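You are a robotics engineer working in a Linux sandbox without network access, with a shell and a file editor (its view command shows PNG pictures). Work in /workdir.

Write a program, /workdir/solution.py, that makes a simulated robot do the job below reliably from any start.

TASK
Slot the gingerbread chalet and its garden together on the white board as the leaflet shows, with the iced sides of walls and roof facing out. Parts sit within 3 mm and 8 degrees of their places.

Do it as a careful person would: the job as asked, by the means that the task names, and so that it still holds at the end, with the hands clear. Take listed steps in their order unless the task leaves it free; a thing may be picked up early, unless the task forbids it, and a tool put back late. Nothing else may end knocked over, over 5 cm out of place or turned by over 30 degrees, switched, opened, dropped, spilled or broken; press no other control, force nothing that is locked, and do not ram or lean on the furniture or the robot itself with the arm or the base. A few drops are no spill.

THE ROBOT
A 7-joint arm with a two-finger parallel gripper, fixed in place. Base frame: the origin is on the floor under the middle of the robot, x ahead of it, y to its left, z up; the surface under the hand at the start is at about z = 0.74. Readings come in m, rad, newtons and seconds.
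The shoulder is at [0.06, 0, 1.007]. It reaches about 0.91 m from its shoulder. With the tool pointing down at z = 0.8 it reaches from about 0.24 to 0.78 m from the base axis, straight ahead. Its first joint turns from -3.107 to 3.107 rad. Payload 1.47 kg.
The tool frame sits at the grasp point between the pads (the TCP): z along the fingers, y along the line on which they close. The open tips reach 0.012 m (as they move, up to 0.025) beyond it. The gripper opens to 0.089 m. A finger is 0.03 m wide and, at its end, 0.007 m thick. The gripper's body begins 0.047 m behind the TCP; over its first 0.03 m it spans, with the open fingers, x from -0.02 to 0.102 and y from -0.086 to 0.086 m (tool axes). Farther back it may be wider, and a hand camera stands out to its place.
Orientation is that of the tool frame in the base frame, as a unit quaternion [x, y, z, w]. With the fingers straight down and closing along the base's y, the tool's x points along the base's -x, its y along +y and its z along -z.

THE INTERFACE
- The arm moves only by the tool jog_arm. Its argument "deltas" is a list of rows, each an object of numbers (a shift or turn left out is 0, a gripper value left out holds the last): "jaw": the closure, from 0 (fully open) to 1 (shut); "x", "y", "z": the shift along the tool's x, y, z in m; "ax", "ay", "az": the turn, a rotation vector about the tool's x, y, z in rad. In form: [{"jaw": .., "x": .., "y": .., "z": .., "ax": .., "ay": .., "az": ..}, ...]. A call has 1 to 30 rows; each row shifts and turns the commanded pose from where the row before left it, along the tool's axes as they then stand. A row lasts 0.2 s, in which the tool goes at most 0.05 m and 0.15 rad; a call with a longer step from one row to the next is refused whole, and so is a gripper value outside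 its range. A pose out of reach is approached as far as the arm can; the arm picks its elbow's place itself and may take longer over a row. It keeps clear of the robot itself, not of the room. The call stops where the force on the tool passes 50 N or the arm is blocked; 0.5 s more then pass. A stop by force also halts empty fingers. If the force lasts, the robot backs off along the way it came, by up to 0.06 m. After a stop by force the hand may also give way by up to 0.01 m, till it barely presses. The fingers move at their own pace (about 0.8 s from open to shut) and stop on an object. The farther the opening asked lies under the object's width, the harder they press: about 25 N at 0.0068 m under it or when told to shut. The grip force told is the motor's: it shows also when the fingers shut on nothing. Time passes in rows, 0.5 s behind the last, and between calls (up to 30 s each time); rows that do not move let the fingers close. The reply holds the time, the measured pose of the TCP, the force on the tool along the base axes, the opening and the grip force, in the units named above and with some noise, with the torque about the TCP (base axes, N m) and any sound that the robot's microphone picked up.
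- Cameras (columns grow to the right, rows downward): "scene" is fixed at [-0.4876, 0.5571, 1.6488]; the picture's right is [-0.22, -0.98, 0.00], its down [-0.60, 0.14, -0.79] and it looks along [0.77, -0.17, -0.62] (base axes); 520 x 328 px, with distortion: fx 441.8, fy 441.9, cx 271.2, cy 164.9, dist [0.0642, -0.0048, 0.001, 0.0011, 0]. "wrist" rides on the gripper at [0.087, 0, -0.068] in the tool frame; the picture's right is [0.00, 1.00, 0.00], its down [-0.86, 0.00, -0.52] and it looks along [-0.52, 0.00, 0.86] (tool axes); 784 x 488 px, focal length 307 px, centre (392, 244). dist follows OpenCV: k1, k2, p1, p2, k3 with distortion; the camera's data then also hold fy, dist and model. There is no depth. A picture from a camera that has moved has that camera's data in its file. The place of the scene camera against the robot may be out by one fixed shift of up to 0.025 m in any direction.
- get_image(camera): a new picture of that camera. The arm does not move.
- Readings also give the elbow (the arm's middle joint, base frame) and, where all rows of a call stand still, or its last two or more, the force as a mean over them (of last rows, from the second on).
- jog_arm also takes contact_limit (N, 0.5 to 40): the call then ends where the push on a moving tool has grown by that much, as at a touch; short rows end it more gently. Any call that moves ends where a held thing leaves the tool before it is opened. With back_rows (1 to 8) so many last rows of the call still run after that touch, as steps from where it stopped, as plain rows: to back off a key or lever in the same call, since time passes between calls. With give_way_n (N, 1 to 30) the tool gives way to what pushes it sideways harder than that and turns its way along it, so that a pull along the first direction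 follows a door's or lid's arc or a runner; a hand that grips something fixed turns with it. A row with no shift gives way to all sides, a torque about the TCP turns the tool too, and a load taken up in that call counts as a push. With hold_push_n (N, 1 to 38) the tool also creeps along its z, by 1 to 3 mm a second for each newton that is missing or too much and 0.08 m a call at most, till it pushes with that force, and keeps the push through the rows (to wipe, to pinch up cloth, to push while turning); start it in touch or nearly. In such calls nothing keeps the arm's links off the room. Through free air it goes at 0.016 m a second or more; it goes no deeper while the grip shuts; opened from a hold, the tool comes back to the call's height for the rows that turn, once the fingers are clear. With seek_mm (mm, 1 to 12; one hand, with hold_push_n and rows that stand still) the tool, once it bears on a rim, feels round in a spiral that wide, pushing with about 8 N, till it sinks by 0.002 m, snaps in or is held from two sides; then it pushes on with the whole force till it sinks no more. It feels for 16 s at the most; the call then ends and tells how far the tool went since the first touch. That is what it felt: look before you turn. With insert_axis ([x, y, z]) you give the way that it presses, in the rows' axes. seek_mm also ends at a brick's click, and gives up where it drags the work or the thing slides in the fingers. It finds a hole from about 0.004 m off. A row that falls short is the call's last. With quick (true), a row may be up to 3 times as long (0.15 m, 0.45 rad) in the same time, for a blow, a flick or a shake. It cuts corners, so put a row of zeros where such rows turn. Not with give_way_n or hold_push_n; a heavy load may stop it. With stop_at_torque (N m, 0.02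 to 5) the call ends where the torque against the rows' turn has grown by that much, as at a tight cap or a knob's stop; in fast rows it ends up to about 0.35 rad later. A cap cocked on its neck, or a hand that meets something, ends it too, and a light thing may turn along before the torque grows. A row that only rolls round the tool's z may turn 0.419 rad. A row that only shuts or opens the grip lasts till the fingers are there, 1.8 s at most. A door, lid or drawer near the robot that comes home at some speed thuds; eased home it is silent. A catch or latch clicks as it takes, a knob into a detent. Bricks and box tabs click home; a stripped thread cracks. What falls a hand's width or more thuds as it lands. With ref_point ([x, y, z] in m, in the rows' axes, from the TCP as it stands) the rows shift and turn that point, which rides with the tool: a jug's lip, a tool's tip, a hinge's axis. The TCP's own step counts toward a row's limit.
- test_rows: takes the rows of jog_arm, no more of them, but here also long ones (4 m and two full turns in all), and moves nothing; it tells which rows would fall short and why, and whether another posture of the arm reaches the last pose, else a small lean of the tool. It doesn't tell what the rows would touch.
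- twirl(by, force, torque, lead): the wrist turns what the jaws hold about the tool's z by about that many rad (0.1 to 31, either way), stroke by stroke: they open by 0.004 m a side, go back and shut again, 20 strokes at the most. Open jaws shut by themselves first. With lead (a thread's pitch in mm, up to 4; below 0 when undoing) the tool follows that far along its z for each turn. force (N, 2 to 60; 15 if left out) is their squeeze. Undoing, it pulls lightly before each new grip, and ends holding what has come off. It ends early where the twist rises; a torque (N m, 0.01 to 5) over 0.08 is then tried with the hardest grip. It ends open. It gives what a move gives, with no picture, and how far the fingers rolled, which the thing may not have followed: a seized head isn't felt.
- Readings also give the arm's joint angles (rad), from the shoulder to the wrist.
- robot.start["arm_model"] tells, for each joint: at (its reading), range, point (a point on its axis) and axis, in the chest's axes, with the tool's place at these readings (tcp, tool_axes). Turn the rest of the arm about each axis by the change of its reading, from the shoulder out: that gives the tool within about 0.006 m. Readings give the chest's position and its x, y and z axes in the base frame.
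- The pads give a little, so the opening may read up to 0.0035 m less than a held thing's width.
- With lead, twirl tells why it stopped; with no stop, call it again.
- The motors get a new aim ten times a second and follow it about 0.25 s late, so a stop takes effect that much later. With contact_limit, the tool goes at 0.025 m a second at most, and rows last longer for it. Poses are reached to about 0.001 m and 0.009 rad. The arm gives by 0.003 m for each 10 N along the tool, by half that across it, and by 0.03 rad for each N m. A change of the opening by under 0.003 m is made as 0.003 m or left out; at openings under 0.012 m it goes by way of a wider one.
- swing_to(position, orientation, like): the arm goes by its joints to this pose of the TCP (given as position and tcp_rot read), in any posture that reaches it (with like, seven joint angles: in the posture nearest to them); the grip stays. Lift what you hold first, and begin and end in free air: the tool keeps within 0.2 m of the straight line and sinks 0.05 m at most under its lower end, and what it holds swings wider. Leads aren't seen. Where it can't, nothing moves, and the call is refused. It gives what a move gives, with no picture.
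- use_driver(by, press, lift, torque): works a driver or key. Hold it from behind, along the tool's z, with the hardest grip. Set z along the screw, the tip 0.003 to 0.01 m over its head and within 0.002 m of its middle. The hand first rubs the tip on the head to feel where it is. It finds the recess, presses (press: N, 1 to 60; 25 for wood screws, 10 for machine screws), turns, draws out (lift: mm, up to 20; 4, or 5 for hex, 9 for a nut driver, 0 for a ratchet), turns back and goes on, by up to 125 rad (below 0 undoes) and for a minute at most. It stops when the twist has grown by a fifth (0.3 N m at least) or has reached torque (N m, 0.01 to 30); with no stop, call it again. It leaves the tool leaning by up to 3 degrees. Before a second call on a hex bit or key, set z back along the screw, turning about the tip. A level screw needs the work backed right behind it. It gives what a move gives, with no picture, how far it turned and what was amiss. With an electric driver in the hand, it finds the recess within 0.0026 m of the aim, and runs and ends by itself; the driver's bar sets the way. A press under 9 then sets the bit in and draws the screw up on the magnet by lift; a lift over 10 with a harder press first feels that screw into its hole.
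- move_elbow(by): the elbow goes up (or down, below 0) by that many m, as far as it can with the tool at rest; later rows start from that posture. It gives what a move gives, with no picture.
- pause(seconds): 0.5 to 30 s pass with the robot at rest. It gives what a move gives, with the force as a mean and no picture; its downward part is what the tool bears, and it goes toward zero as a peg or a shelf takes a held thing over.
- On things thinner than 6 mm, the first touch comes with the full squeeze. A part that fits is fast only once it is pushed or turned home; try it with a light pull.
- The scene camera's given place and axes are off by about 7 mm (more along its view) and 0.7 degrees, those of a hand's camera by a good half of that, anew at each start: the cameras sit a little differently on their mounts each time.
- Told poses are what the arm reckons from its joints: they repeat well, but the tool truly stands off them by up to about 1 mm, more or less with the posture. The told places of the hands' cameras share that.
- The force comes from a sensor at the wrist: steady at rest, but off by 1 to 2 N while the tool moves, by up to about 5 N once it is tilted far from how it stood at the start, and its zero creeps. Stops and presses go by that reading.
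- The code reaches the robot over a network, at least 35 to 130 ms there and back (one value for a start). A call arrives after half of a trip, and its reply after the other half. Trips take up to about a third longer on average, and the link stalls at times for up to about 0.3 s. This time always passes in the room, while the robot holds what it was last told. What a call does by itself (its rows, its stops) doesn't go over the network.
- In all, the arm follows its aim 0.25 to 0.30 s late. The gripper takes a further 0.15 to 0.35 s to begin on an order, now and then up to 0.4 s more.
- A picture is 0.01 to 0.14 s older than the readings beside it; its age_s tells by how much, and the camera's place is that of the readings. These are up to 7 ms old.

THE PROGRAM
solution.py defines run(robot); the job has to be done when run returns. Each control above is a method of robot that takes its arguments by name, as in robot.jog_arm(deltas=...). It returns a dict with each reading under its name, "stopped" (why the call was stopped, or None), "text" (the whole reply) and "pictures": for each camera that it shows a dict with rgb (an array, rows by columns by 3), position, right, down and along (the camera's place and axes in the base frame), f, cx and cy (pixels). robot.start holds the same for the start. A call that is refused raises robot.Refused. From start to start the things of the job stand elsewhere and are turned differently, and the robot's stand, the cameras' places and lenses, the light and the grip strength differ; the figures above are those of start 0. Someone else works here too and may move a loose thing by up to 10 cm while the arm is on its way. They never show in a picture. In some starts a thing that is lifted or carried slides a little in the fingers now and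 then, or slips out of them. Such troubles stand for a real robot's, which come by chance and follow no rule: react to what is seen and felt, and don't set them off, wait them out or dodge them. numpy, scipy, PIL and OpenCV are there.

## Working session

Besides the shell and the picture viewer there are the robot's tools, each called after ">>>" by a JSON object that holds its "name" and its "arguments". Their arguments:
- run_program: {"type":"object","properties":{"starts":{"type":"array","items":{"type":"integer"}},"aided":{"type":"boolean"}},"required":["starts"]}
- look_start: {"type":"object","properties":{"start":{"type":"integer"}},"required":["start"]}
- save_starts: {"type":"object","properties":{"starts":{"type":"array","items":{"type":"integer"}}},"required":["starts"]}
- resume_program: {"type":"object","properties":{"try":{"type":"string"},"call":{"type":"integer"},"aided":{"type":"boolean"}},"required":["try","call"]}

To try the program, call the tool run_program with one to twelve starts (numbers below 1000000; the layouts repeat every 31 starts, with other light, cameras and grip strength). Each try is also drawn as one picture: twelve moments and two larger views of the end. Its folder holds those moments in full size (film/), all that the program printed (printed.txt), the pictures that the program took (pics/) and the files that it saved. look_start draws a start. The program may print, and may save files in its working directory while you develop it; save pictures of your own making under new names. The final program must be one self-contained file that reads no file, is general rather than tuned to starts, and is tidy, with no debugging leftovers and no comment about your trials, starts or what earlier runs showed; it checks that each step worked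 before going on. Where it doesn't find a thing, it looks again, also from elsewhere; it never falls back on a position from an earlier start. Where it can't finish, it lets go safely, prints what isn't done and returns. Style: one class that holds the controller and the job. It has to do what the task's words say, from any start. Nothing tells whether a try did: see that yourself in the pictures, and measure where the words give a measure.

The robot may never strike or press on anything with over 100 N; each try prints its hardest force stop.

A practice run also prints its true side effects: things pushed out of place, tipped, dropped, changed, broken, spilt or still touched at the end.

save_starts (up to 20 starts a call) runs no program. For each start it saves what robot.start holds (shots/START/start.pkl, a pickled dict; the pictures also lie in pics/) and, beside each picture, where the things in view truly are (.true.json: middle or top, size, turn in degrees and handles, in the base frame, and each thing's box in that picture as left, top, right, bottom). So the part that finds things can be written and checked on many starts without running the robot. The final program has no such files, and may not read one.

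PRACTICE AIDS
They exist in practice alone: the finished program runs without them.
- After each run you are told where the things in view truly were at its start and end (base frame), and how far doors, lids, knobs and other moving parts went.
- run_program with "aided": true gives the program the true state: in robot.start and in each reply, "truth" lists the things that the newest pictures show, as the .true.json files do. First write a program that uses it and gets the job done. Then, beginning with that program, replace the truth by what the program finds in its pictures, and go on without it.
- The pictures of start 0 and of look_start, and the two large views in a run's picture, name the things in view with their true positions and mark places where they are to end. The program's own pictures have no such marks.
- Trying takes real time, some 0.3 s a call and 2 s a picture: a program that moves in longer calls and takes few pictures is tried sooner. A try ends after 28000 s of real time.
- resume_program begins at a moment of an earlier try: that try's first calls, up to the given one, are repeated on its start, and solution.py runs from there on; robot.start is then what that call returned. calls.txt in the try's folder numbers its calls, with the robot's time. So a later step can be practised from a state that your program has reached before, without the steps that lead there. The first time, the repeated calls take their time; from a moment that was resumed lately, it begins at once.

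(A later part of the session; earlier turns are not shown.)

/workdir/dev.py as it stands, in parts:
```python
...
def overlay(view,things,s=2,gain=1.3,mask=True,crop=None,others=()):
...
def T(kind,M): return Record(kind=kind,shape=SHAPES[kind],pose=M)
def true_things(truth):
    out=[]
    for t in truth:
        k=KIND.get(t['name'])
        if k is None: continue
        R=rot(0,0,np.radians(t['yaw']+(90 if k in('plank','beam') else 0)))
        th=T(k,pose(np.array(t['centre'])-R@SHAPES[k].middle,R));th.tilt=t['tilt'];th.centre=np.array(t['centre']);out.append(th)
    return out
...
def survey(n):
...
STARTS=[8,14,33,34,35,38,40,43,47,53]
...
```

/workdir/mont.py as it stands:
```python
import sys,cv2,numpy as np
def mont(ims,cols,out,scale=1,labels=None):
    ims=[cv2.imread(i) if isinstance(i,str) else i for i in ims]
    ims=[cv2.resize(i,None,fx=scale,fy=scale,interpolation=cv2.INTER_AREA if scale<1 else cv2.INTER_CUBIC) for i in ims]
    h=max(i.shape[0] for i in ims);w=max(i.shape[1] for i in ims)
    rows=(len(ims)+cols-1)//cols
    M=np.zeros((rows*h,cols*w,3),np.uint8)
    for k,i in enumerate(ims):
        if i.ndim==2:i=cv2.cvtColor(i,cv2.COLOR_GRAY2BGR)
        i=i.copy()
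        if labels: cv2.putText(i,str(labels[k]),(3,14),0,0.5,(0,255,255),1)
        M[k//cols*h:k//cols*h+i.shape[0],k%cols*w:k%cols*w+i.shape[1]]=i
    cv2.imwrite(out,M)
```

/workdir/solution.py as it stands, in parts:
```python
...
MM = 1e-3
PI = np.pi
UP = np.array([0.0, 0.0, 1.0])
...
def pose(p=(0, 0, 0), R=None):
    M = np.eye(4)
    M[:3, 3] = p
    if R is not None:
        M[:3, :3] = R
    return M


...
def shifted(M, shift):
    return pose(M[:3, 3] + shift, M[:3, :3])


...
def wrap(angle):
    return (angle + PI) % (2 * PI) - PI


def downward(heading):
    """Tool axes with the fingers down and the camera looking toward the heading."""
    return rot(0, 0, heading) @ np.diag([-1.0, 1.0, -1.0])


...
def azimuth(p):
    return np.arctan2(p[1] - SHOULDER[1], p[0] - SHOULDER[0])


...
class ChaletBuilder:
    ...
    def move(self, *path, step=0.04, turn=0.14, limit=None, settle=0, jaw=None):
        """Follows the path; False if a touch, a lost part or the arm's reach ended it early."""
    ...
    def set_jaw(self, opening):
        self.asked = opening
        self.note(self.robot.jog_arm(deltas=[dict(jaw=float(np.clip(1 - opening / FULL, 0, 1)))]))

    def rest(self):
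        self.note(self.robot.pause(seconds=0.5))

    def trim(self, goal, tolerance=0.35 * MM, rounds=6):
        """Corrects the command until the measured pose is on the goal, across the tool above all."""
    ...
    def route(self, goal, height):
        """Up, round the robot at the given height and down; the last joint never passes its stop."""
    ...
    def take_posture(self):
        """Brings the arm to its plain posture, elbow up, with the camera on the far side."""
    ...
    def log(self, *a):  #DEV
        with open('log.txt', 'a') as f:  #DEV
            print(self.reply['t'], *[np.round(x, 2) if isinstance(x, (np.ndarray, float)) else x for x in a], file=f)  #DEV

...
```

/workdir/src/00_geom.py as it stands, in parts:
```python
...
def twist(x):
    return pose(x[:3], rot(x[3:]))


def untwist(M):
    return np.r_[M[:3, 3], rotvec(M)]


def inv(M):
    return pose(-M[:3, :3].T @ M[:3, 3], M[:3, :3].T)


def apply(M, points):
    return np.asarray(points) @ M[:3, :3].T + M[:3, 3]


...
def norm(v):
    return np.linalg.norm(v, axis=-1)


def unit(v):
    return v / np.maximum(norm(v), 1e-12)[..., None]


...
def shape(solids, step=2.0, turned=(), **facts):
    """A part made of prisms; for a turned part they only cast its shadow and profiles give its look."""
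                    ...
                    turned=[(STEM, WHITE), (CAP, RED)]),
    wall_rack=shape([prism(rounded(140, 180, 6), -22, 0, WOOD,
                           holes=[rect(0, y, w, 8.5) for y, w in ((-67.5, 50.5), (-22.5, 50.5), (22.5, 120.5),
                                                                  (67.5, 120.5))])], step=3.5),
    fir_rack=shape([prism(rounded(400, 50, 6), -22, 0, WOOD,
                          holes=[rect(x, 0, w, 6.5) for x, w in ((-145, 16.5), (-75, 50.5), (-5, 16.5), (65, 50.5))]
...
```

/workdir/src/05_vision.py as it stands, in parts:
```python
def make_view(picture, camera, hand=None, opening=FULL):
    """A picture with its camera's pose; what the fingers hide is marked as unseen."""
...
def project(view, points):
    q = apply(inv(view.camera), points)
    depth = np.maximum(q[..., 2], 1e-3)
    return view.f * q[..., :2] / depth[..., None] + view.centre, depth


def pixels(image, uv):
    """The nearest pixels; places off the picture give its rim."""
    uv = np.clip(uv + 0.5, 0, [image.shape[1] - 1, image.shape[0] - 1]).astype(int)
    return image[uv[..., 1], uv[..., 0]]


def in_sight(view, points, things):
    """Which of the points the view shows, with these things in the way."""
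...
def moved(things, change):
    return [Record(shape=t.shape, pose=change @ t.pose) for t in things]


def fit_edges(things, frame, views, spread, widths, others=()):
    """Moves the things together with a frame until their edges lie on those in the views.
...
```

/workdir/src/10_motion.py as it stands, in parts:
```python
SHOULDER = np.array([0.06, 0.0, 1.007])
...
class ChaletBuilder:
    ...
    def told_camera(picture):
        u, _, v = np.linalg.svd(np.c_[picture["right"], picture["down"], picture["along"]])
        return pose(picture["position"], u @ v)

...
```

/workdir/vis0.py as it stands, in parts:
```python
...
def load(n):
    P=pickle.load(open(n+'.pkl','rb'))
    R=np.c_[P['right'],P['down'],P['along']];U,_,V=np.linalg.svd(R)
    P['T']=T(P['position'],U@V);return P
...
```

View /workdir/v/a.png

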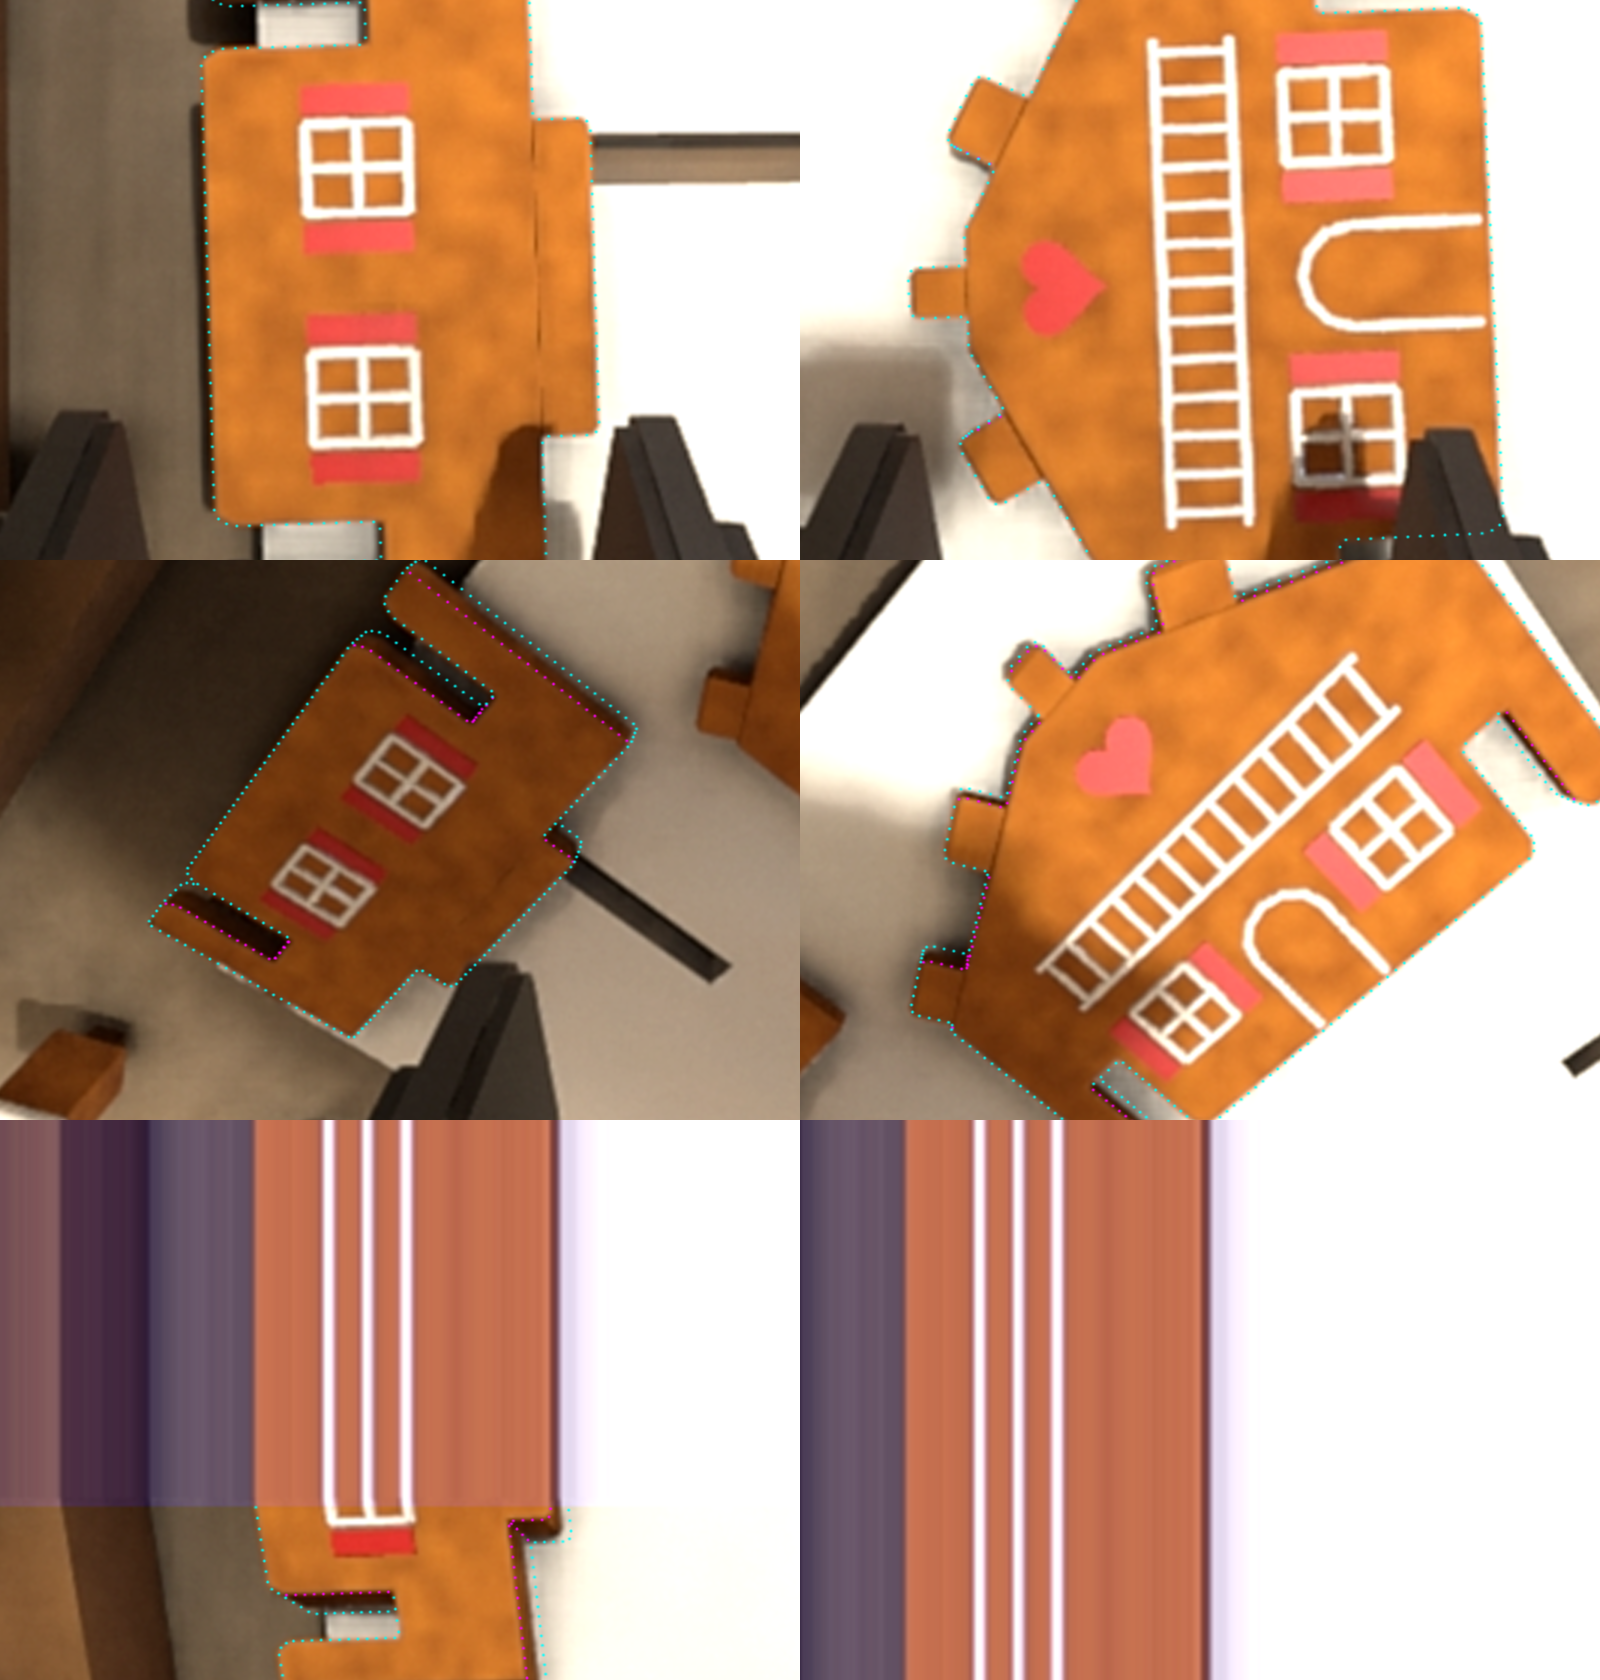

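```bash
cd /workdir
cat > e10.py <<'E'

def run(robot):
    import pickle
    b=ChaletBuilder(robot)
    tr=robot.start['truth']
    b.take_posture()
    for idx,W,depth,turn in ((1,8,25,0),(4,8,34,0),(10,6,28,0),(11,6,28,0),(6,30.7,6.5,90),(9,18,10,90)):
        t=tr[idx];c=np.array(t['centre']);top=t['foot_top_z'][1]
        h=np.radians(t['yaw']+turn)
        if abs(wrap(h-azimuth(c)))<PI/2: h+=PI
        M=pose([c[0],c[1],top-depth*MM+.0254],downward(h))
        b.set_jaw((W+12)*MM)
        b.move(*b.route(shifted(M,UP*.06),0.93),settle=2);b.trim(shifted(M,UP*.06));b.move(M,step=.01,settle=1);b.trim(M)
        for d in (0.0,0.5,1.0,1.5,2.0,2.5,3.2):
            b.set_jaw((W-d)*MM);a=(b.opening*1000,b.squeeze);b.rest();b.log(t['name'],W-d,np.array(a),b.opening*1000,b.squeeze,b.force)
            if b.squeeze>6.5 or d>3: break
            b.set_jaw((W+4)*MM)
        b.move(shifted(b.aim,UP*.05),step=.01);b.rest();b.log('up',b.opening*1000,b.squeeze,b.force)
        r=robot.get_image(camera='wrist');pickle.dump(dict(r['pictures']['wrist'],tool=b.tool,opening=b.opening,truth=r['truth']),open(f'held{idx}.pkl','wb'))
        b.move(M,step=.003,limit=3);b.set_jaw((W+12)*MM);b.move(shifted(b.aim,UP*.06),step=.01)
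        r=robot.get_image(camera='wrist')
E
cat src/*.py e10.py > solution.py
```

```text
(no output)
```

>>> {"name": "run_program", "arguments": {"starts": [1], "aided": true}}

```text
start 1: the program ran to its end; ended at 270 s after 211 calls; force stops 0; side effects: none; picture: runs/014_start1/film.png
truly, at the start (base frame, m): gingerbread board middle [0.45, -0.08, 0.748], turned -89.0 degrees; gingerbread side wall middle [0.325, 0.159, 0.783], turned -86.0 degrees; gingerbread gable middle [0.415, 0.165, 0.798], turned -86.0 degrees; gingerbread side wall middle [0.37, 0.162, 0.783], turned -86.0 degrees; gingerbread gable middle [0.46, 0.168, 0.798], turned -86.0 degrees; gingerbread roof plank middle [0.292, -0.408, 0.744], turned 167.0 degrees; gingerbread roof plank middle [0.363, -0.336, 0.744], turned -7.0 degrees; gingerbread roof plank middle [0.29, -0.249, 0.744], turned 11.0 degrees; gingerbread roof plank middle [0.437, -0.331, 0.744], turned -166.0 degrees; sugar ridge beam middle [0.567, -0.311, 0.746], turned -2.0 degrees; red-dotted fir half middle [0.613, 0.134, 0.789], turned -89.0 degrees; white-dotted fir half middle [0.614, 0.064, 0.784], turned -89.0 degrees; red-dotted fir half middle [0.615, -0.006, 0.789], turned -89.0 degrees; white-dotted fir half middle [0.616, -0.076, 0.784], turned -89.0 degrees; gingerbread chimney middle [0.545, 0.115, 0.759], turned 111.0 degrees; marzipan toadstool middle [0.297, -0.169, 0.759], turned -85.0 degrees
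truly, at the end (base frame, m): gingerbread board middle [0.45, -0.08, 0.748], turned -89.0 degrees; gingerbread side wall middle [0.325, 0.159, 0.783], turned -86.0 degrees; gingerbread gable middle [0.415, 0.165, 0.798], turned -86.0 degrees; gingerbread side wall middle [0.37, 0.162, 0.783], turned -86.0 degrees; gingerbread roof plank middle [0.292, -0.408, 0.744], turned 167.0 degrees; gingerbread roof plank middle [0.362, -0.335, 0.744], turned -7.0 degrees; gingerbread roof plank middle [0.29, -0.249, 0.744], turned 11.0 degrees; gingerbread roof plank middle [0.437, -0.331, 0.744], turned -166.0 degrees; sugar ridge beam middle [0.566, -0.31, 0.746], turned -2.0 degrees; red-dotted fir half middle [0.612, 0.134, 0.789], turned -89.0 degrees; white-dotted fir half middle [0.614, 0.067, 0.789], turned -89.0 degrees; white-dotted fir half middle [0.616, -0.076, 0.784], turned -89.0 degrees; marzipan toadstool middle [0.297, -0.169, 0.759], turned -85.0 degrees; red mailer left inner wall middle [0.416, -0.467, 0.741], turned to 0.0 degrees (shut 90.0, open 0.0); red mailer left wall top middle [0.416, -0.504, 0.741], turned to 0.0 degrees (shut 90.0, open 0.0); red mailer left back ear middle [0.508, -0.553, 0.741], turned to 0.0 degrees (shut 90.0, open 0.0)
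truly, parts that move: red mailer left inner wall turns from 90 (shut) to 0 (open) degrees: 0 at the start, 0 to 0 on the way, 0 at the end; red mailer left wall top turns from 90 (shut) to 0 (open) degrees: 0 at the start, 0 to 0 on the way, 0 at the end; red mailer left back ear turns from 90 (shut) to 0 (open) degrees: 0 at the start, 0 to 0 on the way, 0 at the end
```

```bash
cd /workdir && cat $(ls -d runs/* | tail -1)/log.txt; ls $(ls -d runs/* | tail -1)/pics
```

```text
21.1 gingerbread side wall 8.0 [8.8 0. ] 8.8 0.1 [-0.09  0.16  0.18]
24.7 gingerbread side wall 7.5 [8.  0.9] 8.0 1.1 [-0.1   0.17  0.14]
28.1 gingerbread side wall 7.0 [8.  0.5] 8.0 0.7 [-0.1   0.17  0.15]
31.7 gingerbread side wall 6.5 [7.6 4.1] 7.6 3.8 [-0.11  0.17  0.13]
34.8 gingerbread side wall 6.0 [7.6 6.5] 7.6 6.0 [-0.03  0.14  0.17]
38.3 gingerbread side wall 5.5 [7.6 7.2] 7.6 7.3 [-0.06  0.12  0.16]
41.0 up 7.6 7.8 [-0.23  0.04 -0.43]
55.8 gingerbread gable 8.0 [8.4 0. ] 8.4 0.1 [-0.16  0.04  0.07]
59.4 gingerbread gable 7.5 [8.  2.4] 8.0 2.3 [-0.16  0.    0.03]
62.5 gingerbread gable 7.0 [8.  1.1] 8.0 1.2 [-0.14  0.08  0.07]
65.8 gingerbread gable 6.5 [7.6 5.2] 7.6 4.7 [-0.06  0.06  0.04]
69.1 gingerbread gable 6.0 [ 7.1 19.2] 6.9 18.1 [-0.05  0.05  0.05]
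71.8 up 6.9 18.2 [ 0.07  0.08 -0.44]
97.4 red-dotted fir half 6.0 [6.4 0. ] 6.4 0.1 [-0.08  0.04 -0.18]
100.9 red-dotted fir half 5.5 [6.  3.1] 6.0 3.0 [-0.09  0.08 -0.18]
106.0 red-dotted fir half 5.0 [5.6 2.5] 5.6 1.9 [-0.08  0.09 -0.22]
109.7 red-dotted fir half 4.5 [5.2 4.9] 5.2 4.1 [-0.07  0.05 -0.19]
113.3 red-dotted fir half 4.0 [5.2 5. ] 5.2 5.0 [-0.08  0.05 -0.22]
116.8 red-dotted fir half 3.5 [5.2 4.8] 5.2 4.9 [-0.02  0.08 -0.23]
120.5 red-dotted fir half 2.8 [ 5.2 10.4] 5.2 9.8 [-0.02  0.09 -0.23]
123.2 up 5.2 10.6 [-0.02  0.06 -0.32]
143.7 white-dotted fir half 6.0 [6.  0.2] 6.0 0.2 [ 0.11  0.14 -0.14]
147.7 white-dotted fir half 5.5 [6.  0.8] 6.0 0.1 [ 0.14  0.11 -0.16]
151.4 white-dotted fir half 5.0 [5.6 4.9] 5.6 4.6 [ 0.1   0.12 -0.14]
155.1 white-dotted fir half 4.5 [5.6 5. ] 5.6 5.6 [ 0.06  0.17 -0.13]
158.8 white-dotted fir half 4.0 [5.6 5.5] 5.6 5.2 [ 0.13  0.17 -0.13]
162.2 white-dotted fir half 3.5 [5.6 5.3] 5.6 4.7 [ 0.11  0.19 -0.11]
165.9 white-dotted fir half 2.8 [ 5.6 10.6] 5.6 10.8 [ 0.12  0.22 -0.13]
168.6 up 5.6 10.7 [ 0.2   0.28 -0.15]
172.5 EARLY stopped in row 17: the force on the tool changed by as much as was asked; the commanded pose now lies on the row's line, as far along as the tool got []
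189.2 gingerbread roof plank 30.7 [30.8  0. ] 30.8 0.0 [ 0.08  0.23 -0.21]
192.8 gingerbread roof plank 30.2 [30.4  1.1] 30.4 1.5 [ 0.02  0.25 -0.2 ]
196.3 gingerbread roof plank 29.7 [30.4  1.7] 30.4 2.3 [ 0.    0.27 -0.11]
199.8 gingerbread roof plank 29.2 [30.4  2.5] 30.4 2.2 [-0.02  0.29 -0.09]
203.3 gingerbread roof plank 28.7 [30.   4.4] 30.0 4.7 [0.1  0.27 0.12]
207.0 gingerbread roof plank 28.2 [30.   5.1] 30.0 5.3 [0.03 0.24 0.09]
210.5 gingerbread roof plank 27.5 [29.5  5.2] 29.5 5.8 [0.07 0.31 0.11]
213.2 up 29.5 5.7 [-0.03  0.26 -0.48]
239.4 sugar ridge beam 18.0 [18.1  0.9] 18.1 1.3 [ 0.09  0.18 -0.12]
242.5 sugar ridge beam 17.5 [18.1  0.4] 18.1 0.5 [ 0.03  0.13 -0.02]
246.2 sugar ridge beam 17.0 [18.1  1.9] 18.1 1.7 [ 0.13  0.23 -0.06]
249.5 sugar ridge beam 16.5 [18.1  2.5] 18.1 2.9 [0.11 0.22 0.01]
252.8 sugar ridge beam 16.0 [18.1  5.4] 18.1 4.7 [0.13 0.17 0.02]
256.1 sugar ridge beam 15.5 [18.1  5.8] 18.1 5.6 [0.18 0.19 0.16]
259.6 sugar ridge beam 14.8 [18.1  8.1] 18.1 7.8 [ 0.01  0.15 -0.05]
262.3 up 18.1 7.5 [ 0.12  0.23 -0.66]
000_scene.json
000_scene.png
000_wrist.json
000_wrist.png
037_wrist.json
037_wrist.png
043_wrist.json
043_wrist.png
067_wrist.json
067_wrist.png
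072_wrist.json
072_wrist.png
117_wrist.json
117_wrist.png
122_wrist.json
122_wrist.png
159_wrist.json
159_wrist.png
164_wrist.json
164_wrist.png
194_wrist.json
194_wrist.png
199_wrist.json
199_wrist.png
240_wrist.json
240_wrist.png
245_wrist.json
245_wrist.png
```

```bash
cd /workdir && python3 - <<'E'
exec(open('/workdir/dev.py').read())
ims=[]
x=np.load('x1.npy')
for idx,kind in ((1,'wall'),(4,'gable'),(10,'red_fir'),(11,'white_fir'),(6,'plank'),(9,'beam')):
    P=pickle.load(open(f'runs/014_start1/held{idx}.pkl','rb'))
    v=make_view(P,ChaletBuilder.told_camera(P)@twist(x[:6]),P['tool'],P['opening'])
    th=[t for t in true_things(P['truth']) if t.kind==kind];t=min(th,key=lambda t:norm(t.centre-P['tool'][:3,3]))
    print(kind,apply(inv(P['tool']),t.centre)*1000,t.tilt,end=' ')
    r=fit_edges([t],t.pose,[v],[.002,.001,.002,.01,.04,.02],[.003,.002,.001]);print(untwist(inv(t.pose)@r.frame)*1000,r.support,r.count,np.sqrt(np.diag(np.linalg.inv(r.information)))*1000)
    im=overlay(v,moved([t],r.change),3,1.5);ims.append(im[100*3:460*3,340*3:428*3])
mont(ims,6,'v/a.png')
E
```

```text
wall [-0.17 -0.43 30.7 ] 0 [  1.23   0.49  -1.72  -1.92  -0.44 -11.59] 0.9425287356321839 84 [ 0.49  0.47  1.27  4.5  10.21  8.06]
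gable [-0.85 -0.65 37.6 ] 0 [  0.51   0.9   -0.47  -1.18 -11.58 -10.4 ] 0.8695652173913043 66 [0.44 0.58 0.63 6.03 6.68 7.24]
red_fir [ 0.5  -0.09 35.2 ] 1 [  1.54  -0.69  -0.78  -2.72  -0.34 -15.98] 0.6956521739130435 66 [ 0.48  0.11  0.87  5.46 14.08  7.4 ]
white_fir [-0.29 -0.59 28.9 ] 0 [  1.53   0.75  -0.94  -0.77  -4.26 -13.91] 0.921875 61 [ 0.5   0.24  0.76  6.59 15.37 10.75]
plank [ 0.25  0.61 23.8 ] 0 [  1.69  -0.23  -1.74   3.11 -17.96  -2.62] 0.8803418803418803 114 [0.16 0.09 0.25 9.25 4.27 1.64]
beam [-0.07  0.8  22.  ] 0 [ 0.73 -0.48 -0.53  3.76  0.27 -4.48] 0.9381443298969072 94 [0.22 0.12 0.27 8.49 5.08 1.66]
```

View /workdir/v/a.png

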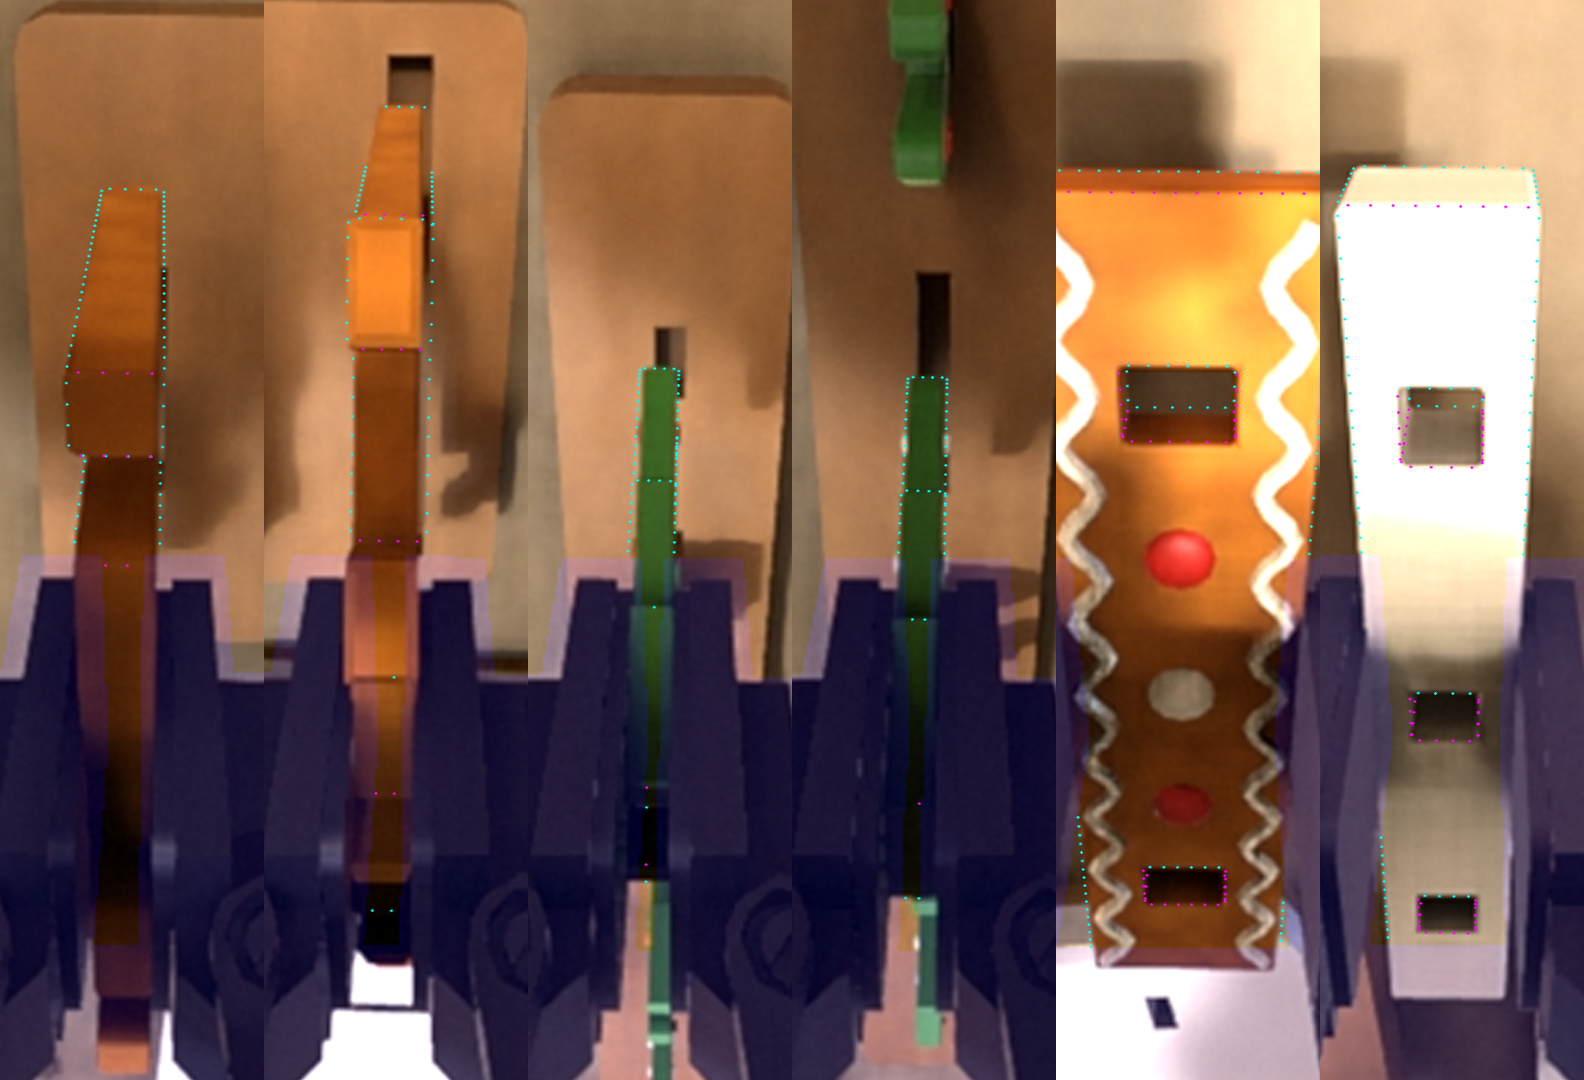

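```bash
cd /workdir
cat >> dev.py <<'E'
def with_racks(th):
    w=[t for t in th if t.kind=='wall'][0];f=[t for t in th if t.kind=='red_fir'][0]
    return th+[T('wall_rack',w.pose@pose([0,.0675,0])),T('fir_rack',f.pose@pose([.145,0,0]))]
E
cat > t3.py <<'E'
exec(open('/workdir/dev.py').read())
S={}
for n in STARTS:
    d,th,V=survey(n);th=with_racks(th)
    def cols(t,c=None):
        out=[]
        for v in V:
            F=t.shape.faces;p=apply(t.pose,F[:,0]+F[:,1]*2e-4);nn=F[:,1]@t.pose[:3,:3].T
            ok=((unit(v.camera[:3,3]-p)*nn).sum(1)>.35)&in_sight(v,p,th)
            if c is not None: ok&=t.shape.face_colours==c
            out.append(pixels(cv2.GaussianBlur(v.smooth,(0,0),.8),project(v,p[ok])[0]))
        return np.vstack(out)
    ch=lambda c:np.c_[np.log((c[:,0]+5)/(c[:,1]+5)),np.log((c[:,1]+5)/(c[:,2]+5))]
    w=np.median(ch(cols(th[0])),0);print(n,w)
    for t in th:
        if getattr(t,'tilt',0): continue
        for c in set(t.shape.face_colours):
            x=cols(t,c);S.setdefault((t.kind,int(c)),[]).append(np.c_[ch(x)-w,x.mean(1)])
    B=th[0];tp=np.array([[x,y,-.016] for x in np.linspace(-.3,.3,40) for y in np.linspace(-.12,.12,14)]);tp=apply(B.pose,tp);tp=tp[norm(tp[:,:2])>.42]
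    x=np.vstack([pixels(cv2.GaussianBlur(v.smooth,(0,0),.8),project(v,tp[in_sight(v,tp,th)])[0]) for v in V]);S.setdefault(('table',0),[]).append(np.c_[ch(x)-w,x.mean(1)])
im=np.full((700,900,3),255,np.uint8)
C={'board':(200,200,0),'beam':(255,0,0),'wall':(0,120,255),'gable':(0,120,255),'plank':(0,200,255),'red_fir':(0,160,0),'white_fir':(0,160,0),'chimney':(255,0,255),'toadstool':(0,0,255),'wall_rack':(40,60,100),'fir_rack':(40,60,100),'table':(120,120,120)}
for k,v in S.items():
    v=np.vstack(v);print(k,len(v),*[np.percentile(v[:,i],[10,50,90]) for i in range(3)])
    for a,b,_ in v[np.random.permutation(len(v))[:1200]]: cv2.circle(im,(int(330+a*280),int(560-b*330)),1,C[k[0]],-1)
for a in np.arange(-1,2.1,.5): cv2.putText(im,str(a),(int(330+a*280),690),0,.5,(0,0,0));cv2.putText(im,str(a),(0,int(560-a*330)),0,.5,(0,0,0))
cv2.imwrite('v/a.png',im)
E
python3 t3.py
```

```text
8 [0.09 0.18]
14 [0.11 0.15]
33 [0.12 0.17]
34 [0.11 0.14]
35 [0.08 0.17]
38 [0.08 0.18]
40 [0.07 0.14]
43 [0.05 0.09]
47 [0.11 0.17]
53 [0.13 0.2 ]
('board', 1) 66605 [-0.01  0.    0.08] [-0.01  0.    0.07] [ 81.18 164.45 216.02]
('wall', 0) 8170 [0.45 0.59 1.01] [0.37 0.72 0.95] [12.42 34.82 94.9 ]
('gable', 0) 8590 [0.21 0.53 0.8 ] [0.13 0.79 0.98] [24.59 53.51 92.79]
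('plank', 0) 43483 [0.13 0.41 0.59] [0.1  0.47 0.82] [ 38.12  94.74 148.56]
('beam', 1) 5839 [-0.01  0.01  0.12] [0.01 0.02 0.16] [ 59.76 170.93 221.79]
('red_fir', 2) 13777 [-0.59 -0.48  0.05] [0.52 0.69 0.78] [26.67 36.47 50.75]
('white_fir', 2) 14080 [-0.59 -0.48 -0.05] [0.41 0.66 0.76] [23.78 37.43 59.22]
('chimney', 0) 2314 [0.33 0.58 0.73] [0.29 0.81 1.05] [19.51 31.01 59.48]
('chimney', 1) 2962 [-0.    0.01  0.11] [0.   0.02 0.11] [ 87.98 174.7  216.46]
('wall_rack', 4) 11826 [0.25 0.29 0.43] [0.23 0.31 0.46] [23.74 56.15 78.92]
('fir_rack', 4) 20427 [0.28 0.33 0.41] [0.32 0.39 0.48] [28.58 56.57 86.15]
('table', 0) 8279 [0.12 0.15 0.21] [0.15 0.19 0.26] [ 35.15  67.53 100.38]
('toadstool', 1) 786 [0.1  0.18 0.7 ] [0.02 0.18 0.27] [30.7  51.19 67.02]
('toadstool', 3) 3349 [0.38 1.   1.36] [-0.    0.08  0.22] [ 40.71  73.9  113.83]
```

View /workdir/v/a.png

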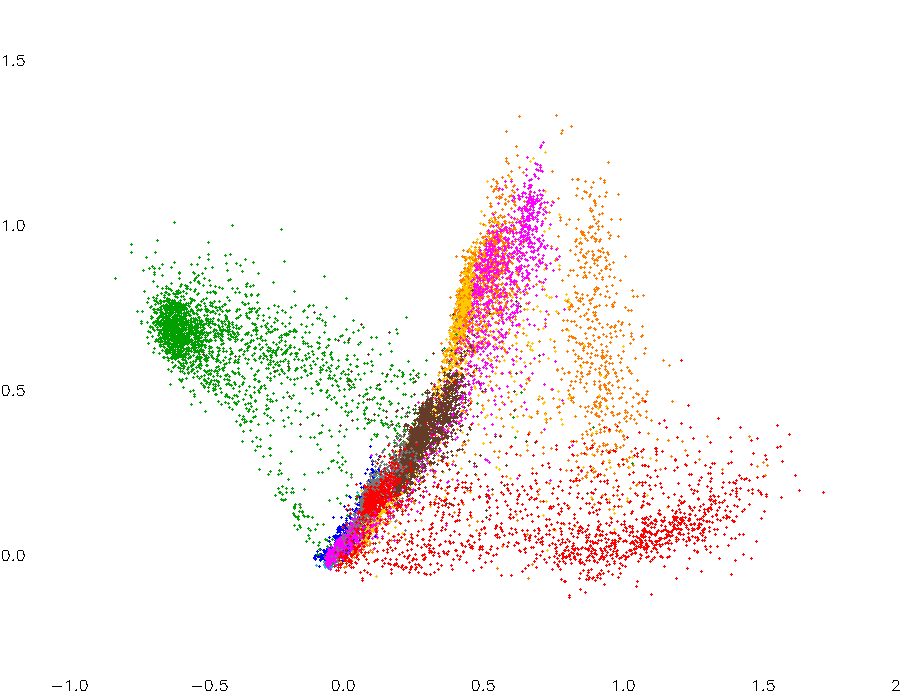

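```bash
cd /workdir && cat >> src/05_vision.py <<'E'


def chroma(rgb):
    tone = np.log(rgb + 5.0)
    return tone[..., :2] - tone[..., 1:]


def white_of(view):
    """The tint of the brightest things in a view that holds the board."""
    blue = view.smooth[..., 2]
    return np.median(chroma(view.smooth[blue >= np.percentile(blue, 92)]), 0)


def read_colours(view, white):
    """Notes how much each pixel looks like each of the materials."""
    def ramp(x, low, high):
        return np.clip((x - low) / (high - low), 0, 1)

    rgb = cv2.GaussianBlur(view.smooth, (0, 0), 0.7)
    a, b = np.moveaxis(chroma(rgb) - white, 2, 0)
    view.looks = np.dstack([ramp(a + b, 0.8, 1.1) * ramp(b, 0.22, 0.42),
                            ramp(a + b, 0.3, 0.14) * ramp(rgb.mean(2), 45, 80),
                            ramp(b - a, 0.45, 0.85),
                            ramp(a - b, 0.35, 0.65) * ramp(rgb[..., 0], 35, 65),
                            ramp(a + b, 0.42, 0.55) * ramp(a + b, 1.05, 0.85)]).astype(np.float32)
    return view


def probes(things, count):
    """Points that should show a material's colour, and points just off the edges that should not."""
    inner, outer = [], []
    for t in things:
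        R, f, e = t.pose[:3, :3].T, t.shape.faces, t.shape.edges
        inner.append(np.c_[apply(t.pose, f[:, 0]), f[:, 1] @ R, f[:, 1] @ R, t.shape.face_colours])
        halo = e[:, 0] + 4 * MM * unit(e[:, 2] + e[:, 3])
        outer.append(np.c_[apply(t.pose, halo), e[:, 2] @ R, e[:, 3] @ R, t.shape.edge_colours])
    inner, outer = np.vstack(inner), np.vstack(outer)
    inner = inner[inner[:, 5] > -0.5]
    return [rows[(np.arange(min(count, len(rows))) * 0.6180339887 % 1 * len(rows)).astype(int)]
            for rows in (inner, outer)]


def colour_score(samples, frames, views, hiding=None):
    """How well the colours in the views agree with the probes, for each of many frames."""
    totals = np.zeros((2, 2, len(frames)))
    for view in views:
        relative = (inv(view.camera) @ frames).astype(np.float32)
        eyes = -np.einsum("kij,ki->kj", relative[:, :3, :3], relative[:, :3, 3])
        for total, rows, is_halo in zip(totals, samples, (False, True)):
            q = relative[:, :3, :3] @ rows[:, :3].T.astype(np.float32) + relative[:, :3, 3:]
            uv = np.moveaxis(view.f * q[:, :2] / np.maximum(q[:, 2:], 1e-3), 1, 2) + view.centre
            front = [eyes @ n.T > (rows[:, :3] * n).sum(1) for n in (rows[:, 3:6], rows[:, 6:9])]
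            colours = rows[:, 9].astype(int)
            used = (front[0] != front[1] if is_halo else front[0]) & pixels(view.seen, uv)
            if hiding is not None:
                used[0] &= in_sight(view, apply(frames[0], rows[:, :3] + 0.2 * MM * rows[:, 3:6]), hiding[is_halo])
            weight = used * np.array([1, 0.5, 1, 1, 0.2])[colours]
            total += (weight * pixels(view.looks, uv, colours)).sum(1), weight.sum(1)
    share = totals[:, 0] / (totals[:, 1] + 3)
    return share[0] - 0.7 * share[1]


def level_frames(places, yaws):
    frames = np.tile(np.eye(4), (len(places), len(yaws), 1, 1))
    frames[..., :3, :3] = Rotation.from_rotvec(np.outer(yaws, UP)).as_matrix()
    frames[..., :3, 3] = places[:, None]
    return frames.reshape(-1, 4, 4)


def grid_around(centre, radius, step):
    span = np.arange(-radius, radius + step / 2, step)
    offsets = np.array(list(itertools.product(span, span, [0.0])))
    return centre + offsets[norm(offsets) <= radius + 1e-9]


def colour_search(things, views, centre, radius, step, turns, keep):
    """Likely level frames for things that are given in such a frame, the best first."""
    anchor = apply(things[0].pose, things[0].shape.middle)
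    colour = things[0].shape.face_colours[-1]
    places = grid_around(centre, radius, step)
    places = places[norm((places - SHOULDER)[:, :2]) < 0.95]
    votes, count = 0.0, 0.5
    for view in views:
        uv = project(view, places + anchor * UP)[0]
        seen = pixels(view.seen, uv)
        votes = votes + seen * pixels(cv2.dilate(view.looks[..., colour], np.ones((5, 5), np.uint8)), uv)
        count = count + seen
    places = places[np.argsort(-votes / count)[:min(2500, int((votes / count > 0.3).sum()))]]
    if not len(places):
        return []
    centring = pose(anchor * [-1, -1, 0])
    samples = probes(moved(things, centring), 70)
    turn_step = min(1.3 * step / norm(samples[1][:, :2]).max(), PI / 8)
    frames = level_frames(places, np.arange(0, 2 * PI / turns, turn_step))
    score = np.concatenate([colour_score(samples, frames[k:k + 3000], views) for k in range(0, len(frames), 3000)])
    nudges = level_frames(grid_around(np.zeros(3), step, step / 2), np.linspace(-1, 1, 5) * turn_step)
    samples, found = probes(moved(things, centring), 200), []
    while len(found) < keep and score.max() > 0.12:
        best = frames[score.argmax()]
        near = best @ nudges
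        found.append(near[colour_score(samples, near, views).argmax()] @ centring)
        angle = np.arctan2(frames[:, 1, 0], frames[:, 0, 0]) - np.arctan2(best[1, 0], best[0, 0])
        score[(norm(frames[:, :2, 3] - best[:2, 3]) < max(3 * step, 0.35 * things[0].shape.radius))
              & (np.abs(wrap(angle * turns)) < turns * 0.6)] = 0
    return found


def merit(things, views, others, fit):
    """Edges and colours taken together: about 0.5 or more for a thing that is really there."""
    hiding = [list(things) + list(others), list(others)]
    return fit.support * colour_score(probes(things, 250), np.eye(4)[None], views, hiding)[0]
E
python3 - <<'E'
s=open('/workdir/src/05_vision.py').read()
s=s.replace('''def pixels(image, uv):
    """The nearest pixels; places off the picture give its rim."""
    uv = np.clip(uv + 0.5, 0, [image.shape[1] - 1, image.shape[0] - 1]).astype(int)
    return image[uv[..., 1], uv[..., 0]]''','''def pixels(image, uv, *channel):
    """The nearest pixels; places off the picture give its rim."""
    column, row = (np.clip(uv[..., k] + 0.5, 0, image.shape[1 - k] - 1).astype(np.int32) for k in (0, 1))
    return image[(row, column, *channel)]''')
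open('/workdir/src/05_vision.py','w').write(s)
E
cat > t4.py <<'E'
exec(open('/workdir/dev.py').read())
import json
for k in range(31):
    s=pickle.load(open(f'/workdir/shots/{k}/start.pkl','rb'))
    t=json.load(open(glob.glob(f'/workdir/shots/{k}/pics/*scene.true.json')[0]));t=t if isinstance(t,list) else list(t.values())[-1]
    B=true_things([x for x in t if 'board' in x['name']])[0]
    P=s['pictures']['scene'];v=make_view(P,ChaletBuilder.told_camera(P));read_colours(v,white_of(v))
    t0=time.time();th=[T('board',pose([0,0,.016]))]
    out=[]
    for F in colour_search(th,[v],np.array([.06,0,.74]),.75,.014,2,4):
        r=fit_edges(moved(th,F),F,[v],[.02,.02,.01,.01,.01,.1],[.015,.006,.003]);m=moved(th,r.frame)
        out.append((merit(m,[v],[],r),norm((m[0].pose-B.pose)[:2,3])*1000))
    out.sort(reverse=True);print(k,np.round(out[:3],2).tolist(),round(time.time()-t0,1))
E
python3 t4.py
```

```text
0 [[0.46, 14.56], [0.14, 17.73], [0.1, 28.91]] 0.1
1 [[0.45, 8.63], [0.16, 827.77], [0.15, 705.46]] 0.3
2 [[0.48, 6.52], [0.12, 43.94], [0.05, 15.34]] 0.1
3 [[0.39, 13.36], [0.13, 19.28], [0.09, 23.36]] 0.1
4 [[0.5, 11.51], [0.16, 790.16], [0.15, 766.53]] 0.2
5 [[0.44, 25.6], [0.13, 12.51], [0.13, 3.14]] 0.1
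6 [[0.23, 823.3], [0.22, 768.12], [0.21, 723.21]] 0.2
7 [[0.6, 5.55], [0.1, 89.45], [0.1, 75.53]] 0.1
8 [[0.5, 12.81], [0.1, 24.61], [0.08, 71.17]] 0.2
9 [[0.47, 20.08], [0.11, 14.79], [0.1, 35.61]] 0.1
10 [[0.13, 44.08], [0.13, 42.26], [0.08, 16.68]] 0.2
11 [[0.38, 1.23], [0.09, 13.56], [0.08, 1.11]] 0.1
12 [[0.6, 20.3], [0.13, 90.79], [0.12, 51.87]] 0.2
13 [[0.52, 16.04], [0.14, 522.84], [0.11, 804.18]] 0.2
14 [[0.48, 15.39], [0.18, 381.63], [0.15, 469.8]] 0.2
15 [[0.39, 12.77], [0.15, 20.86], [0.09, 25.27]] 0.1
16 [[0.09, 25.18], [0.07, 62.8], [0.06, 24.42]] 0.1
17 [[0.17, 25.12], [0.1, 46.76], [0.08, 27.35]] 0.1
18 [[0.48, 20.68], [0.18, 33.87], [0.07, 490.91]] 0.2
19 [[0.46, 14.89], [0.11, 38.34], [0.1, 34.28]] 0.2
20 [[0.4, 6.98], [0.13, 44.88], [0.1, 97.71]] 0.1
21 [[0.44, 5.85], [0.13, 469.5], [0.11, 65.71]] 0.2
22 [[0.45, 5.32], [0.2, 11.17], [0.1, 558.38]] 0.2
23 [[0.51, 12.14], [0.11, 35.66], [0.1, 14.52]] 0.1
24 [[0.45, 2.18], [0.09, 643.48], [0.05, 27.78]] 0.1
25 [[0.64, 18.36], [0.19, 23.33], [0.14, 524.99]] 0.2
26 [[0.13, 30.59], [0.1, 31.1], [0.09, 50.91]] 0.1
27 [[0.5, 18.17], [0.18, 593.24], [0.12, 741.27]] 0.2
28 [[0.44, 11.36], [0.11, 43.83], [0.06, 758.05]] 0.2
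29 [[0.14, 717.35], [0.13, 693.16], [0.1, 69.41]] 0.2
30 [[0.52, 5.94], [0.22, 16.95], [0.09, 37.35]] 0.1
```

```bash
cd /workdir && python3 - <<'E'
exec(open('/workdir/dev.py').read())
ims=[]
for k in (6,10,16,17,26,29):
    s=pickle.load(open(f'/workdir/shots/{k}/start.pkl','rb'))
    P=s['pictures']['scene'];v=make_view(P,ChaletBuilder.told_camera(P));w=white_of(v);read_colours(v,w);print(w)
    th=[T('board',pose([0,0,.016]))]
    F=colour_search(th,[v],np.array([.06,0,.74]),.75,.014,2,4)[0]
    ims+=[overlay(v,moved(th,F),1,1),(v.looks[...,1]*255).astype(np.uint8)]
mont(ims,4,'v/a.png',.8)
E
```

```text
[0.08 0.13]
[0.1  0.15]
[0.12 0.16]
[0.05 0.14]
[0.12 0.12]
[0.06 0.08]
```

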